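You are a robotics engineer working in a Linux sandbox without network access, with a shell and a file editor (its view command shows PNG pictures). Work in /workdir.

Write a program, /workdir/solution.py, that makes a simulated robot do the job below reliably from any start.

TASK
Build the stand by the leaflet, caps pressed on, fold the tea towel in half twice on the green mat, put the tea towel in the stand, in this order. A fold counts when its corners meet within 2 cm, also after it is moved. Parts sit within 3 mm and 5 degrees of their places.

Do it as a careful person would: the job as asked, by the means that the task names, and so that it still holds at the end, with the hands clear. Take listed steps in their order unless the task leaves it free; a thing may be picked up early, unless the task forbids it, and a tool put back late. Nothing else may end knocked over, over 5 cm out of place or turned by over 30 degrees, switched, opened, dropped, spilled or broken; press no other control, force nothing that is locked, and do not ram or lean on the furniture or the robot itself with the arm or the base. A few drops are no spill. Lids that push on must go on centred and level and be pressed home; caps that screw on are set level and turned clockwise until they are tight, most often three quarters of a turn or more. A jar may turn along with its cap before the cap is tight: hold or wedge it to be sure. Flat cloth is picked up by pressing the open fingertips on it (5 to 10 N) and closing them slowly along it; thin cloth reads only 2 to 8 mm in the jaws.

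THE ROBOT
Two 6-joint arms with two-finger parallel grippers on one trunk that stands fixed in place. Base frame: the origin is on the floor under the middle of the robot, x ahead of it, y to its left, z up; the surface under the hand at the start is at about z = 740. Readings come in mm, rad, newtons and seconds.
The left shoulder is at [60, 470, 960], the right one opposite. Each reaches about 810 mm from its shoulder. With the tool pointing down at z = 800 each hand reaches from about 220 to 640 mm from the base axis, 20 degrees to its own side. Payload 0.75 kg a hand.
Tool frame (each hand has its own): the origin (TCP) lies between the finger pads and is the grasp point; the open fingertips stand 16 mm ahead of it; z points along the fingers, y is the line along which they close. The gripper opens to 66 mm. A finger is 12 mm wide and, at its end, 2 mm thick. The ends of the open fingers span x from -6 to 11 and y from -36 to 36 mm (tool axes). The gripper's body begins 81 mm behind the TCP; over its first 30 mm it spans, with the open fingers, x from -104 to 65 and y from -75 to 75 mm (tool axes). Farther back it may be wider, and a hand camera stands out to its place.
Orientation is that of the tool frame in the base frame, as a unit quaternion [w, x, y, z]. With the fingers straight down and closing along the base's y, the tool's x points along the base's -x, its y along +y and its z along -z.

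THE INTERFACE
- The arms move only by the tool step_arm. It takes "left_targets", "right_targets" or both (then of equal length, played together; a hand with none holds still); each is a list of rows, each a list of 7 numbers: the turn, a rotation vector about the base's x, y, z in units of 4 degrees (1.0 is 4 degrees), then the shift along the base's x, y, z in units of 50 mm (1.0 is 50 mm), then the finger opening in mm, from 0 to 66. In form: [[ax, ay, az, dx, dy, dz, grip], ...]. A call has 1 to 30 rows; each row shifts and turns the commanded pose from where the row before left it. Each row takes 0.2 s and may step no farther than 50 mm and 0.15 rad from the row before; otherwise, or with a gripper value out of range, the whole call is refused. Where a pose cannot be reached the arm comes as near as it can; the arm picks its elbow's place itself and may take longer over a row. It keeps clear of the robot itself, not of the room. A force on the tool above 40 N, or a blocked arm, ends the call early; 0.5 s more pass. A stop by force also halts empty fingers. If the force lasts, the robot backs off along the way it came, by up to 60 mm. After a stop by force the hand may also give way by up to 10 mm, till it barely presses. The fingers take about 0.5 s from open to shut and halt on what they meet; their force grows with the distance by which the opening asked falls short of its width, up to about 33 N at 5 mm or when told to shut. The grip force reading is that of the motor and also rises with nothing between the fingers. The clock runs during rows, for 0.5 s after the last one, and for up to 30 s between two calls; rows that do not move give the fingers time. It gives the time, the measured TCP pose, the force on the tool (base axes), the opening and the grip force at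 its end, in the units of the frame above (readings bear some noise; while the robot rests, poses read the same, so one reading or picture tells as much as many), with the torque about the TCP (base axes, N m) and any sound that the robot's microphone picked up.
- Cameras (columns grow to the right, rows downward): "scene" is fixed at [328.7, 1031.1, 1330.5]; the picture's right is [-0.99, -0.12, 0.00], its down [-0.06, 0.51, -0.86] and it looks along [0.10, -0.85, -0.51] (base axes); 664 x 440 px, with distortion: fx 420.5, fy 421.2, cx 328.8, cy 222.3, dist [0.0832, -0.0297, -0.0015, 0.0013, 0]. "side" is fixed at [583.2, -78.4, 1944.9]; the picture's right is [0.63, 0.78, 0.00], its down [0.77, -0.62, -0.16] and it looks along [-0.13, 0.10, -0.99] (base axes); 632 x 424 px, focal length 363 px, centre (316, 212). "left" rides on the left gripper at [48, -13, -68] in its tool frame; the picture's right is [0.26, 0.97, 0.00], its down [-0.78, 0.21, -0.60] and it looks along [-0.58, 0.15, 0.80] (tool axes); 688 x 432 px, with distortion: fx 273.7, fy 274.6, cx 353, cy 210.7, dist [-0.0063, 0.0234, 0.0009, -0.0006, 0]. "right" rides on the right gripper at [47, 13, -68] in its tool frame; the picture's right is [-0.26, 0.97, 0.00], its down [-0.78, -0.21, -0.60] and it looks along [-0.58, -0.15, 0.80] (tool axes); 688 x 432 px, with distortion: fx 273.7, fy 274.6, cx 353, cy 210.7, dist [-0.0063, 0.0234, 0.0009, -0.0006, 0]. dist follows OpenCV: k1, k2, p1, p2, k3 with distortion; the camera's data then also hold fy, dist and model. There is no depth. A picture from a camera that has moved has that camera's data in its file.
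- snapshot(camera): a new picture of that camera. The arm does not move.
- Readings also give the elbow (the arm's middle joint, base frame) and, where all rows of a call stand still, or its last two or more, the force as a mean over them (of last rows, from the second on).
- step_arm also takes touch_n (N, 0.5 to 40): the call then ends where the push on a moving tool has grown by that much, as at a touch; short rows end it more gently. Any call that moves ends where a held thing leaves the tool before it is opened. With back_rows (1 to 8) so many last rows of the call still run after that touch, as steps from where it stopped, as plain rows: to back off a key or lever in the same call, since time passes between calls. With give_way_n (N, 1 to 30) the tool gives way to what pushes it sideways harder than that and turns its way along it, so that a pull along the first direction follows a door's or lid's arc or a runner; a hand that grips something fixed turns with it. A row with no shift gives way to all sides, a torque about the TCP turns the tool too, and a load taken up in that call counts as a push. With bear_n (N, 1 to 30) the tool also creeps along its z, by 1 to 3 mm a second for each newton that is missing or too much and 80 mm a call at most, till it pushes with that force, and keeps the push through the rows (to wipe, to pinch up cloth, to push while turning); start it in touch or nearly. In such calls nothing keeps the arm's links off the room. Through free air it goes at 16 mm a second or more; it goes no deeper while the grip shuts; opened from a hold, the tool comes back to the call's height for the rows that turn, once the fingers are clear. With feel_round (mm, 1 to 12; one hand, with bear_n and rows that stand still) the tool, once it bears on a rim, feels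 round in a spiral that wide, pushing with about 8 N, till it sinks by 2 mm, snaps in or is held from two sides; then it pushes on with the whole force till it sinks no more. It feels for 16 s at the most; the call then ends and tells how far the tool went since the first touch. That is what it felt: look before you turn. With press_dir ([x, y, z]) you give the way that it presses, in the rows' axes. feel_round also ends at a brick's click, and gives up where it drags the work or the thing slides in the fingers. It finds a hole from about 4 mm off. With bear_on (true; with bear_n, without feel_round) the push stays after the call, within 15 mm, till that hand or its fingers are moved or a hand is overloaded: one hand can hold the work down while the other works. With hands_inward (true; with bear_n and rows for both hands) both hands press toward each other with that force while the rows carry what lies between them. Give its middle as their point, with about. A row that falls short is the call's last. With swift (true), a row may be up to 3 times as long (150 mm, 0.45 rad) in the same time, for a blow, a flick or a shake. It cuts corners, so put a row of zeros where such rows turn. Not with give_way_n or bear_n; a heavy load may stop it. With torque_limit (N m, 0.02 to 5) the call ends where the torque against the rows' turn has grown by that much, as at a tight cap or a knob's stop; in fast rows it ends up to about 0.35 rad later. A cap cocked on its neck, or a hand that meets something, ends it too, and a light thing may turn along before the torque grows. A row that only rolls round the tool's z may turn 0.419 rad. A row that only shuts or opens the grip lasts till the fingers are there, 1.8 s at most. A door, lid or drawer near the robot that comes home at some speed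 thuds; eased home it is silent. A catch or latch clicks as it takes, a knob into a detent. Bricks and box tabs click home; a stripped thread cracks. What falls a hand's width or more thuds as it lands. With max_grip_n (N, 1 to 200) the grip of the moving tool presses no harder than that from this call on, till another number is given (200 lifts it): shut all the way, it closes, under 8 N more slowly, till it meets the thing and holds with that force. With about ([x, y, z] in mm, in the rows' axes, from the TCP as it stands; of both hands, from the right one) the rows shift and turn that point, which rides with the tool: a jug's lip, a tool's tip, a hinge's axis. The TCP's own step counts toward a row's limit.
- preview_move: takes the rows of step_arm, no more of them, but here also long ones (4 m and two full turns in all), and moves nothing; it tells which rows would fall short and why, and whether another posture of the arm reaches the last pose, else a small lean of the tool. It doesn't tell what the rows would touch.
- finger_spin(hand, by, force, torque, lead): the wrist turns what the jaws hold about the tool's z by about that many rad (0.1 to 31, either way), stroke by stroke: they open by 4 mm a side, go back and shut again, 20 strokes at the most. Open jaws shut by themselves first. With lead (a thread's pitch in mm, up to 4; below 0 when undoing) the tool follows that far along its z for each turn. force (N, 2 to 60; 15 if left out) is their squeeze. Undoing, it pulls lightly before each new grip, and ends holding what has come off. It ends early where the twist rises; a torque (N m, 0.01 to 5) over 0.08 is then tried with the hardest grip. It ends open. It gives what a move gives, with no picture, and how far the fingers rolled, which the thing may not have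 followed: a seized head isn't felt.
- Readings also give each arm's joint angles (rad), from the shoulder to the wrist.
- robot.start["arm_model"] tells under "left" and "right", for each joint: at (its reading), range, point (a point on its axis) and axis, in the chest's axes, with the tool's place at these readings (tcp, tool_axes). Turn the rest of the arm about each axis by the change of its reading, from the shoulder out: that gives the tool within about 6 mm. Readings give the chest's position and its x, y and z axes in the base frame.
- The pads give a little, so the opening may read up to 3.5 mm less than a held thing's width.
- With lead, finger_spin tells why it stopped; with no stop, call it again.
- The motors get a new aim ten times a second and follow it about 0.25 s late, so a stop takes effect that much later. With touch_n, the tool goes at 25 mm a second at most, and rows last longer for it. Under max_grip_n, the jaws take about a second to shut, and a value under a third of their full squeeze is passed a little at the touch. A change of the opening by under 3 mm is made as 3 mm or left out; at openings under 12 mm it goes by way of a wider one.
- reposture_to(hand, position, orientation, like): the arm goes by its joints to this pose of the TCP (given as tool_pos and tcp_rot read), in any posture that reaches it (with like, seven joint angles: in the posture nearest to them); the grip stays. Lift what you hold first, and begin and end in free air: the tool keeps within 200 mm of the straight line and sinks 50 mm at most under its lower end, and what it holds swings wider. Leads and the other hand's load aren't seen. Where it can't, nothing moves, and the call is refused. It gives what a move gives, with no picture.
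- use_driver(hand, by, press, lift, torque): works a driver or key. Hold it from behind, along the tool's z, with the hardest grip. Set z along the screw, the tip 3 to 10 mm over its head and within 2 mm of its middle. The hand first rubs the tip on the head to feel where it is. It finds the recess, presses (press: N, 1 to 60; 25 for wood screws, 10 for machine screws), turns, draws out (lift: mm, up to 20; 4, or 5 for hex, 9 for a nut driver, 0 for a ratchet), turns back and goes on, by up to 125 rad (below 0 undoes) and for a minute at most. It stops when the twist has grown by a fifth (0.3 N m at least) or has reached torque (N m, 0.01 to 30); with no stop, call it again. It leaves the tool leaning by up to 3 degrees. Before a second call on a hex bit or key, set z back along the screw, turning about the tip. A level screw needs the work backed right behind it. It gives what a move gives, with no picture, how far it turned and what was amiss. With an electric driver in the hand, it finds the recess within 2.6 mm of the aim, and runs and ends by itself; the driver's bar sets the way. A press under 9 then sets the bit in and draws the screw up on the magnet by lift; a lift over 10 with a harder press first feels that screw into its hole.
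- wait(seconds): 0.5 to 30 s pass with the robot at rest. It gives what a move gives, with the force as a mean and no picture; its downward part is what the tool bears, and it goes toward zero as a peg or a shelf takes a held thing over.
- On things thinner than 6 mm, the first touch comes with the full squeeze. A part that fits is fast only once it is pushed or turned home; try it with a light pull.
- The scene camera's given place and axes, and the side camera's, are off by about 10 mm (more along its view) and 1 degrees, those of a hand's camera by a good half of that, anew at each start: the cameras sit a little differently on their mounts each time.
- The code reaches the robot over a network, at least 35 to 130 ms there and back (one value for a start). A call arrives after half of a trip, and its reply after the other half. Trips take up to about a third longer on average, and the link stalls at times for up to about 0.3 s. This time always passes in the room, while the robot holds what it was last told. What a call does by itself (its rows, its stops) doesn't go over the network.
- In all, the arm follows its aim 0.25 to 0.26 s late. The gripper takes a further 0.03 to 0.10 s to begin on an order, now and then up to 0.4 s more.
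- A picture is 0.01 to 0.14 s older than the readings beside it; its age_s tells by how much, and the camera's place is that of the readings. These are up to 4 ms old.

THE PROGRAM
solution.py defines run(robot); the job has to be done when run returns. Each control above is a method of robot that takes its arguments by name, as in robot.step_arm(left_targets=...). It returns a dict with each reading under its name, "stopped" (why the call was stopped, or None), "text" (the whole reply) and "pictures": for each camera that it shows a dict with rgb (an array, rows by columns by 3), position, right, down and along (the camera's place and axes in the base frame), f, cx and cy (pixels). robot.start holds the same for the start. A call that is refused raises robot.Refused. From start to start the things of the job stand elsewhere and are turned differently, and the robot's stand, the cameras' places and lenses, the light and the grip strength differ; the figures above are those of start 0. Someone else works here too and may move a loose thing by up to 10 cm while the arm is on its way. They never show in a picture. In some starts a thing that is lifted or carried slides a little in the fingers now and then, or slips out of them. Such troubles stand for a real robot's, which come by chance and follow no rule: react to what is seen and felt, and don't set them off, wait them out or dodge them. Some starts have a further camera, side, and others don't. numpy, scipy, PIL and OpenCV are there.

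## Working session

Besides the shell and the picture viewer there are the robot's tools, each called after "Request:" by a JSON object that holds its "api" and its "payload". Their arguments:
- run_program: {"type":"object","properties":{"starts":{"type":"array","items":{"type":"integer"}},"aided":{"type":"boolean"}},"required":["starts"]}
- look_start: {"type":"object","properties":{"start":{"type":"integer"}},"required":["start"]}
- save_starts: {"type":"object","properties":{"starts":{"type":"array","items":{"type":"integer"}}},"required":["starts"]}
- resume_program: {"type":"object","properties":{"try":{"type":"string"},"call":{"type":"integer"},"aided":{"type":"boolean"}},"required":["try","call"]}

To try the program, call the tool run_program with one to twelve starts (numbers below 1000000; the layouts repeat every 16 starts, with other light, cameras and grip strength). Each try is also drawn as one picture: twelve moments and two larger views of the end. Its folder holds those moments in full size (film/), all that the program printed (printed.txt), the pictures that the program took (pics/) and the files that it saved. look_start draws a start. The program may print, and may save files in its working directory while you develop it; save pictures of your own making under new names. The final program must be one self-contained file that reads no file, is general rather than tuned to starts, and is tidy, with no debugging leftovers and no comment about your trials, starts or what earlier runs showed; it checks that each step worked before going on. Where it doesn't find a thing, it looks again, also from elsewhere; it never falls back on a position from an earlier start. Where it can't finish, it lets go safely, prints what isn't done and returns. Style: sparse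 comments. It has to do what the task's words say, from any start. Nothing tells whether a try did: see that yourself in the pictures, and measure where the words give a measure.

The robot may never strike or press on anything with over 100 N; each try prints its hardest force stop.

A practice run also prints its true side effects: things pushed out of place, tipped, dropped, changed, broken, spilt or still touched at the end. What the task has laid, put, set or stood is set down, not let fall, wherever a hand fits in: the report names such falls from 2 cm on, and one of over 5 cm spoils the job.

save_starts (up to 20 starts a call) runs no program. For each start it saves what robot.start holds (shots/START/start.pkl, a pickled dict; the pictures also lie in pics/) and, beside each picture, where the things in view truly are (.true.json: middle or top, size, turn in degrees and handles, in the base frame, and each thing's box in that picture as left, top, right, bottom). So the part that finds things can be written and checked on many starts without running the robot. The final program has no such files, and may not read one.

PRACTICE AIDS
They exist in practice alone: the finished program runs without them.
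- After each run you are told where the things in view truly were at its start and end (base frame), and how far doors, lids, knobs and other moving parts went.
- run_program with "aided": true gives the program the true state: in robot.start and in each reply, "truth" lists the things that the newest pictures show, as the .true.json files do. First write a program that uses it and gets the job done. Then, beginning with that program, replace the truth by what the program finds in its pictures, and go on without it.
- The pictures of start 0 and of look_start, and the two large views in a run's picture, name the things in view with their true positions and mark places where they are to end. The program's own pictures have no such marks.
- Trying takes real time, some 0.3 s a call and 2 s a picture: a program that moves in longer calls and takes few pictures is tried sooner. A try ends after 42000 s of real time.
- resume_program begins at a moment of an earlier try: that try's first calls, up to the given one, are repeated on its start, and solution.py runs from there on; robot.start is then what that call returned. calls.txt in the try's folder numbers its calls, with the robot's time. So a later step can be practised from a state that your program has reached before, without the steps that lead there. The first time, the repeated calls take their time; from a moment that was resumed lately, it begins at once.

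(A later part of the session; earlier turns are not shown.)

View /workdir/view/a.png

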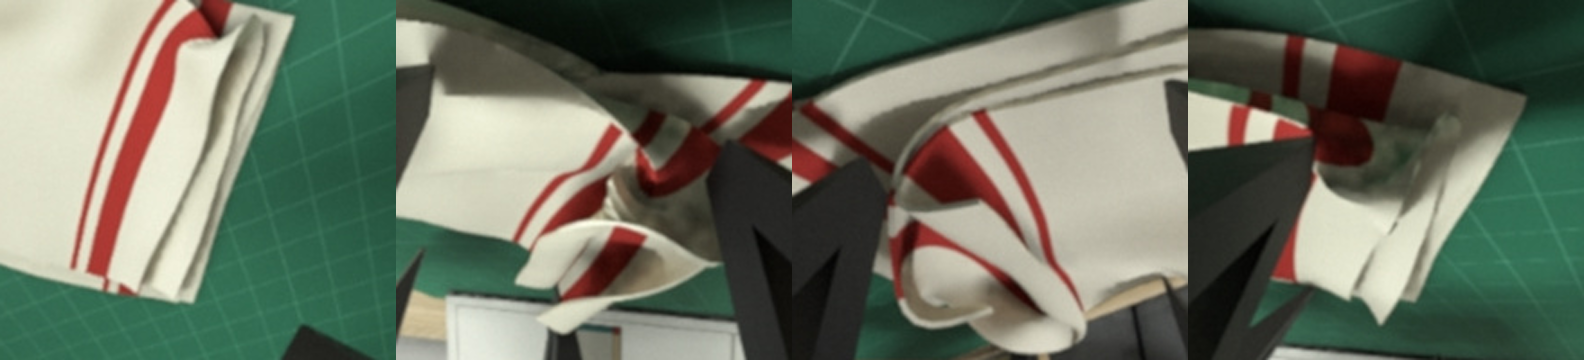

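```bash
cd /workdir && ls && wc -l src/*.py
```

```text
dev
pics
runs
shots
solution.py
src
start0
view
  116 src/a_geom.py
  312 src/b_arm.py
  215 src/c_shot.py
  129 src/d_fit.py
  305 src/e_find.py
  130 src/f_hand.py
  428 src/g_build.py
  246 src/h_towel.py
   42 src/i_run.py
 1923 total
Run 075: closed-long-side scoop (w64, layer .7, 14 N) takes 4 layers 3/3, but in the hang the lower half's open end curls under (50). Ideas: closed END grip + comb over the price board toward robot; or corners in hand.
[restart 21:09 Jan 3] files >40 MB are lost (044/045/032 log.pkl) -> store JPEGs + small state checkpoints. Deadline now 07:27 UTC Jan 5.
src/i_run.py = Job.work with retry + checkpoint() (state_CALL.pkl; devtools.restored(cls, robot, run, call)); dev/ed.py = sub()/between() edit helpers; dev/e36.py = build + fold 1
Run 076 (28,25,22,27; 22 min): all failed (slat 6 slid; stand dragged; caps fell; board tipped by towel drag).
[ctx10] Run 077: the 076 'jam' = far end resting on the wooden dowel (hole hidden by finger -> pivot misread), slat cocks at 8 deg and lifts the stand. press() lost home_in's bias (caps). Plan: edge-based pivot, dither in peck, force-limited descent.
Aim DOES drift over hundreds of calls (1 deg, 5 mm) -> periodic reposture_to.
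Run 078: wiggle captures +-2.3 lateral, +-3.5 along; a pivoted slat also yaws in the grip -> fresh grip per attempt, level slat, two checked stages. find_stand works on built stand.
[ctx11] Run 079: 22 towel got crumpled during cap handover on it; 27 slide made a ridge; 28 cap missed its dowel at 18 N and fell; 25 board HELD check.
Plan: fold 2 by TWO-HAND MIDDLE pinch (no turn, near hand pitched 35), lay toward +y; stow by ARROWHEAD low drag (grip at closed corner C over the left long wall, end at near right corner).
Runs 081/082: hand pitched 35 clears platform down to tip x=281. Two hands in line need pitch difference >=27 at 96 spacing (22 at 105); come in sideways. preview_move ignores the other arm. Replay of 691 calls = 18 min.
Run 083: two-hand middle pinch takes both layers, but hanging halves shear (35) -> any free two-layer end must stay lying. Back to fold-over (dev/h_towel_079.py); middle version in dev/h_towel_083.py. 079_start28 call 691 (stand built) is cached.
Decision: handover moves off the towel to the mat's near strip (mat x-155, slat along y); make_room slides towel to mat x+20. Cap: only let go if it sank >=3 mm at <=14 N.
```

```bash
cd /workdir && cat src/h_towel.py src/i_run.py
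```

```text
# ---------------------------------------------------------------- the towel

P = dict(aside=12, ahead=18, roll=15, force=20, forcer=12, rate=2.6, late=0.5, mu=0.4, outside=7, layer=0.75, tilt=6, drop2=17, slide=4, taut=7, scoop2=64, hem2=57, aside2=12, pitch2=34, pitch2l=28, open2=56, lift2=265, lead2=2, taut2=8)  #dev
PINCH = 48.0
STAND_BOX = [list(itertools.product(np.linspace(-146, 146, 9), (-116, 116), (-12, 0)))]
BUILT_BOX = [list(itertools.product(np.linspace(-146, 146, 9), (-116, 116), (-12, WOOD_TOP)))]
HALF_WIDTH = 68.0


def over(arm, point, heading, pitch=0.0, roll=0.0):
    """The fingertips at point, the hand leaning as far as its reach asks for."""
    point = np.asarray(point, float)
    pose = frame(point, spin(toward(heading) * roll)) @ tip_pose(np.zeros(3), heading, pitch)
    return leaned(arm, pose, point, 0.12)


def tips(arm):
    return apply(arm.pose, TIP * UP)


class Folder(Builder):
    """Folds the towel and lays it in the stand."""

    def cloth(self, shots):
        box = BUILT_BOX if self.built else STAND_BOX
        return ClothView([shot.without(box, self.stand) for shot in shots], self.mat)

    def look_over_mat(self, places, tag):
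        shots = []
        for arm in self.arms:
            shots += [self.look(arm, np.array([x, self.mat[1, 3] + arm.side * 160, CLOTH]), 0, 340, 12, 8, tag) for x in places]
            self.rest(arm)
        return self.cloth(shots)

    def lane(self):
        """The y at which the open towel lies on the mat, clear of the stand."""
        return max(self.mat[1, 3] + np.clip(-self.mat[1, 3], -15, 15), apply(self.stand, STAND_BOX[0])[:, 1].max() + 225)

    def square_towel(self, ahead):
        """Slides the open towel until it lies square, so far ahead of the mat's middle; returns its pose."""
        for attempt in range(3):
            towel, share = self.look_over_mat((310, 460, 600), 'towel').whole(TOWEL)
            home = frame([self.mat[0, 3] + ahead, self.lane(), CLOTH])
            say('TOWEL', towel[:3, 3], float(deg(bearing(towel[:, 0]))), float(share), 'home', home[:3, 3]); peek(self, 'towel')  #dev
            if share < 0.4:
                raise Trouble('the towel does not lie open')
            spots = {arm: np.array([np.clip((home - towel)[0, 3], -60, 45), arm.side * 145, 0]) for arm in self.arms}
            if attempt == 2 or max(norm(apply(home, spot) - apply(towel, spot)) for spot in spots.values()) < 16:
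                return towel
            self.slide(towel, home, spots)

    def pinch_corner(self, arm, towel):
        """Pinches up the far corner on the arm's side; returns the hand's pitch."""
        corner = towel @ frame([TOWEL[0], arm.side * TOWEL[1], 0])
        shot = self.look(arm, apply(corner, [-25, -arm.side * 25, 0]), 0, 210, 13, 12, 'corner')
        corner, share = self.cloth([shot]).corner(corner, arm.side, (50, 50), 40)
        say('CORNER', arm.name, corner[:3, 3], float(deg(bearing(corner[:, 0]))), float(share))  #dev
        if share < 0.6:
            raise Trouble('a corner of the towel is not where it was')
        heading, inward = bearing(corner[:, 0]), -arm.side * corner[:3, 1]
        end = apply(corner, [-P['ahead'], 0, 0]) + (P['aside'] + PINCH) * inward
        pitch = least_pitch(arm, end - 8 * corner[:3, 0], heading)
        end -= 18 * pitch * corner[:3, 0]
        start = end - (PINCH / 2 - 1) * inward
        self.travel(arm, tip_pose(start + 70 * UP, heading, pitch), tip_pose(start + 9 * UP, heading, pitch), opening=PINCH)
        self.settle(arm, within=2)
        self.move(arm, tip_pose(start - 6 * UP, heading, pitch), speed=30)
        self.move_together({arm: [tip_pose(end - 6 * UP, heading, pitch)]}, speed=12, pressing=True, grips={arm: 0})
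        self.jaws(arm, 0, 2)
        say('PINCH', arm.name, float(deg(pitch)), arm.opening, arm.force, (arm.pose - arm.goal)[:3, 3])  #dev
        self.move(arm, tip_pose(end + 14 * UP, heading, pitch), speed=60)
        if arm.opening < 1:
            raise Trouble(f'the {arm.name} hand missed the towel')
        return pitch

    def far_corners(self, edge, legs, reach, tag):
        """The corners at both ends of a far edge as each hand sees them from where it is, and how well."""
        found = [self.cloth([self.shoot(arm, tag)]).corner(edge @ frame([0, arm.side * TOWEL[1], 0]), arm.side, legs, reach, 6)
                 for arm in self.arms]
        corners, shares = np.array([corner[:3, 3] for corner, _ in found]), np.array([share for _, share in found])
        c = peek(self, tag); say('FAR', tag, corners[:, :2].ravel(), shares, *([] if c is None else ['lower', (corners - c[[0, 1]])[:, :2].ravel(), 'top', (corners - c[[3, 2]])[:, :2].ravel()]))  #dev
        return corners, shares

    def fold_lengthwise(self):
        """Lifts the towel by its far corners, lays half of it toward the robot and the other half back over it."""
        towel = self.square_towel(-42)
        pitches = {arm: self.pinch_corner(arm, towel) for arm in self.arms}
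        span, length = norm((self.left.goal - self.right.goal)[:2, 3]), 2 * TOWEL[0] - P['ahead']
        edge = frame([self.mat[0, 3] - 12, self.lane() - 10, CLOTH])

        def both(*stops):
            """Each stop: where the held edge is, from where it is to end, its height and the added pitch and roll."""
            return {arm: [over(arm, apply(edge, [x - P['ahead'], arm.side * span / 2, height]), bearing(edge[:, 0]),
                               min(pitch + rad(lean), rad(38)), arm.side * rad(roll)) for x, height, lean, roll in stops]
                    for arm, pitch in pitches.items()}

        lift = both((95, length, 35, 0))
        self.move_together({arm: [shifted(arm.goal, [-40, 0, 120])] + lift[arm] for arm in self.arms}, speed=120)
        for _ in range(8):
            span += 8
            self.move_together(both((95, length, 35, 0)))
            reached = (tips(self.left) - tips(self.right))[1]
            if span - reached > 4:
                break
        span = reached
        say('span', span, self.left.opening, self.right.opening); peek(self, 'hang')  #dev
        self.move_together(both((75, length - 70, 30, 0), (-20, 145, 15, 0), (-104, 140, 5, 0)), speed=80)
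        edge = shifted(edge, [-8, 10, 0])
        stops = (-80, 80, 25, 0), (-35, 44, 35, 0)
        for look in range(4):
            self.move_together(both(*stops), speed=80)
            expected = apply(edge, [[0, TOWEL[1], 0], [0, -TOWEL[1], 0]])
            corners, shares = self.far_corners(edge, (16, 30), 16 if look and shares.min() > 0.45 else 40, 'edge')
            corners = np.where(shares[:, None] > 0.45, corners, expected + 6 * edge[:3, 0])
            edge = frame(corners.mean(0), rz(bearing(corners[0] - corners[1]) - np.pi / 2))
            if look and shares.min() > 0.45:
                break
            stops = (-10, 28, 28, 0),
        self.move_together(both((0, 24, 5, P['roll']), (1, 8, 0, P['roll'] / 2)), speed=60)
        self.move_together(both((1, -2, 0, 0)), speed=30)
        span += 60
        self.move_together(both((1, -2, 0, 0)), speed=20, pressing=True, grips=dict.fromkeys(self.arms, PINCH))
        say('released', edge[:2, 3], float(deg(bearing(edge[:, 0]))), *[(arm.pose - arm.goal)[:3, 3] for arm in self.arms])  #dev
        self.move_together({arm: [raised(arm.pose, 15), leaned(arm, raised(arm.goal, 130))] for arm in self.arms}, speed=80)
        peek(self, 'laid1')  #dev
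        self.strip = edge @ frame([-HALF_WIDTH, 0, 0])
        self.free_hands()

    def slide(self, start, end, spots):
        """Presses the fingertips on spots of the towel, {arm: spot}, and takes it, taut, from one level pose to another."""
        middle = np.mean(list(spots.values()), axis=0)

        def poses(height, *shares):
            return {arm: [over(arm, apply(blend(start, end, share), spot + P['taut'] * (share > 0) * unit(spot - middle)) + height * UP, 0)
                          for share in shares] for arm, spot in spots.items()}

        for arm in spots:
            self.travel(arm, *poses(45, 0)[arm], *poses(14, 0)[arm], opening=0)
        self.move_together(poses(2, 0), speed=30)
        self.move_together(poses(2, 0.05, 0.25, 0.5, 0.75, 1), speed=50, push=dict.fromkeys(spots, -P['slide'] * UP))
        say('   slide', *[tips(arm) - apply(end, spot) for arm, spot in spots.items()], float(norm(tips(self.left) - tips(self.right))))  #dev
        for arm in spots:
            arm.goal = arm.pose
        self.move_together({arm: [raised(arm.pose, 15), leaned(arm, raised(arm.pose, 70))] for arm in spots}, speed=80)
        for arm in spots:
            self.rest(arm)

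    def measure_end(self, arm, guess):
        """The end of the folded towel near guess, with x pointing out of it, and half its width."""
        for _ in range(2):
            spot = apply(guess, [-15, 0, 0])
            view = self.cloth([self.look(arm, spot, arm.natural_heading(spot), 230, 13, 12, 'end')])
            found = [view.corner(guess @ frame([0, side * HALF_WIDTH, 0]), side, (45, 45), 45, 18) for side in (1, -1)]
            (first, second), share = (corner[:3, 3] for corner, _ in found), min(share for _, share in found)
            say('END', arm.name, first, second, float(norm(first - second)), float(deg(bearing(first - second))) - 90, float(share)); peek(self, 'end')  #dev
            if share > 0.5 and abs(norm(first - second) / 2 - HALF_WIDTH) < 12:
                return frame((first + second) / 2, rz(bearing(first - second) - np.pi / 2)), norm(first - second) / 2
        raise Trouble('an end of the towel is not where it was')

    def scoop(self, hands, inward, opening, layers):
        """Gathers all layers at an edge: one finger pins them and the other sweeps in along the mat.

        hands is {arm: (spot on the edge, heading, pitch, force)}.
        """
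        def poses(widths, height=0.0):
            tilts = [spin(np.cross(inward, UP) * min(np.arctan2(P['layer'] * layers, width), rad(P['tilt']))) for width in widths]
            return {arm: [frame(spot + (opening - width - P['outside']) * inward + (height - 1) * UP, tilt)
                          @ tip_pose(width / 2 * inward, heading, pitch) for width, tilt in zip(widths, tilts)]
                    for arm, (spot, heading, pitch, _) in hands.items()}

        for arm in hands:
            self.travel(arm, leaned(arm, *poses([opening], 50)[arm], margin=0), *poses([opening], 25)[arm], opening=opening)
        self.move_together(poses([opening], 9), speed=60)
        self.settle(*hands, within=2)
        self.move_together(poses([opening]), speed=30)
        self.move_together(poses([opening] * 3), speed=0, push={arm: -hand[3] * UP for arm, hand in hands.items()})
        say('   on end', *[np.r_[tips(arm) - apply(arm.goal, TIP * UP), deg(turn_of(arm.pose @ inverse(arm.goal)) @ np.cross(inward, UP))] for arm in hands])  #dev
        widths = np.linspace(opening, 0, int(opening / P['rate']) + 1)[1:]
        shares = np.interp(opening - widths, [16, 30], [1, P['late']])
        self.move_together(poses(widths), speed=0, grips=dict.fromkeys(hands, 0),
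                           push={arm: np.outer(shares, hand[3] * (P['mu'] * inward - UP)) for arm, hand in hands.items()})
        self.send({arm: [arm.aim] * 2 for arm in hands})
        say('SCOOP', *[np.r_[arm.opening, arm.force, tips(arm) - apply(arm.goal, TIP * UP)] for arm in hands]); peek(self, 'scooped')  #dev
        self.move_together(poses([0], 15), speed=60)
        say('   lifted', *[arm.opening for arm in hands])  #dev
        for arm in hands:
            if arm.opening < 1:
                raise Trouble(f'the {arm.name} hand missed the towel')

    def fold_across(self):
        """Turns the strip until both hands can take one end, and lays that end on the other.

        Returns the open end, with x pointing out of it, and the side on which the corners lie.
        """
        side = 1 if self.mat[1, 3] > -45 else -1
        lead, rear = self.arms[::side]
        turned = frame([self.mat[0, 3] - 6, 8 if side > 0 else -20, CLOTH], rz(side * rad(46)))
        self.slide(self.strip, turned, {arm: np.array([0, arm.side * 145, 0]) for arm in self.arms})
        peek(self, 'turned')  #dev
        near, half = self.measure_end(lead, turned @ frame([0, side * TOWEL[1], 0], rz(side * np.pi / 2)))
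        near = near @ HALF_TURN
        pitches = {lead: rad(P['pitch2l']), rear: rad(P['pitch2'])}
        hem, aside = P['hem2'], half - P['aside2']

        def heading(arm, at):
            return bearing(at[:, 0]) - arm.side * np.pi / 2

        def both(at, *stops):
            """Each stop: where the held end is from at, and its height."""
            return {arm: [over(arm, apply(at, [x - hem, arm.side * (aside + (P['lead2'] if arm is lead else P['taut2'])), height]),
                               heading(arm, at), pitches[arm]) for x, height in stops] for arm in self.arms}

        self.scoop({arm: (apply(near, [0, arm.side * aside, 0]), heading(arm, near), pitch, P['force'] if arm is lead else P['forcer'])
                    for arm, pitch in pitches.items()},
                   near[:3, 0], P['scoop2'], 2)
        self.move_together(both(near, (2 * hem, 120), (hem - 5, P['lift2'] + 28 - hem)), speed=100)
        c = peek(self, 'lifted'); k = [0, 3] if side > 0 else [1, 2]; say('GRIP', apply(inverse(near), c[k]) - apply(inverse(near), tips(lead)))  #dev
        if norm(c[k[0]] - c[k[1]]) > 60: raise Trouble('one layer')  #dev
        far = near @ frame([187, 0, 0])
        self.move_together(both(far, (hem - 193, 206 - hem)), speed=80)
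        for stops in ((hem - 148, 178 - hem),), ((-55, 78), (-35, 48)):
            self.move_together(both(far, *stops), speed=80)
            view = self.cloth([self.shoot(arm, 'far') for arm in self.arms])
            corner, share = view.corner(far @ frame([0, side * half, 0]), side, (100, 25), 45)
            c = peek(self, 'far'); say('FAR', corner[:3, 3], float(deg(bearing(corner[:, 0]) - bearing(near[:, 0]))), float(share), apply(inverse(near), corner[:3, 3]))  #dev
            if share > 0.45:
                far = corner @ frame([0, -side * half, 0])
        self.move_together(both(far, (-4, 26), (0, P['drop2'])), speed=60)
        say('   pinned', *[np.r_[apply(inverse(far), tips(arm)), deg(np.arcsin(arm.pose[2, 1]))] for arm in self.arms]); peek(self, 'laid')  #dev
        self.follow(both(far, *[(-x, P['drop2']) for x in np.linspace(0, P['open2'] / 2, 8)[1:]]), speed=0, grips=dict.fromkeys(self.arms, P['open2']))
        self.send({arm: [arm.aim] * 2 for arm in self.arms})
        for arm in self.arms: self.shoot(arm, 'open')  #dev
        peek(self, 'half')  #dev
        self.move_together(both(far, (hem - 5, P['drop2'])), speed=40)
        for arm in self.arms: self.shoot(arm, 'open')  #dev
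        peek(self, 'opened')  #dev
        self.move_together({arm: [raised(arm.pose, 15), leaned(arm, shifted(arm.goal, -110 * arm.goal[:3, 2]))] for arm in self.arms}, speed=80)
        for arm in self.arms:
            self.rest(arm)
        c = peek(self, 'fold2'); say('FOLD2', *([] if c is None else [apply(inverse(corner), c).round().tolist()]))  #dev
        self.open_end, self.corner_side = far, side

    def stow(self):
        pass


# ---------------------------------------------------------------- the whole job

class Job(Folder):
    def steps(self):
        steps = [('calibrating the hands', self.prepare), ('making room', self.make_room), ('clearing the base', self.park_board)]
        steps += [(f'part {count + 1} of the stand', functools.partial(self.add, count)) for count in range(len(LEAFLET))]
        steps += [(f'cap {count + 1}', functools.partial(self.add_cap, seat)) for count, seat in enumerate(CAP_SEATS)]
        return steps + [('the first fold', self.fold_lengthwise), ('the second fold', self.fold_across), ('stowing the towel', self.stow)]

    def make_room(self):
        self.survey_stand()
        self.square_towel(22)
        self.free_hands()

    def attempt(self, step):
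        """Runs a step; returns what went wrong, if anything did."""
        try:
            step()
        except (Trouble, self.robot.Refused) as trouble:
            say('TROUBLE', self.calls, trouble, '|', *[f.name for f in traceback.extract_tb(trouble.__traceback__)[1:]]); peek(self, 'trouble')  #dev
            return trouble
        return None

    def work(self, steps):
        for done, (name, step) in enumerate(steps):
            for self.troubled in (False, True, True, True):
                trouble = self.attempt(step)
                if trouble is None:
                    break
                self.slats, self.caps = [], []
                self.attempt(self.free_hands)
            else:
                print(f'Stopped at {name}: {trouble}. Not done: {", ".join(name for name, _ in steps[done:])}.')
                return
            checkpoint(self, name)  #dev


def run(robot):
    job = Job(robot)
    job.work(job.steps())
```

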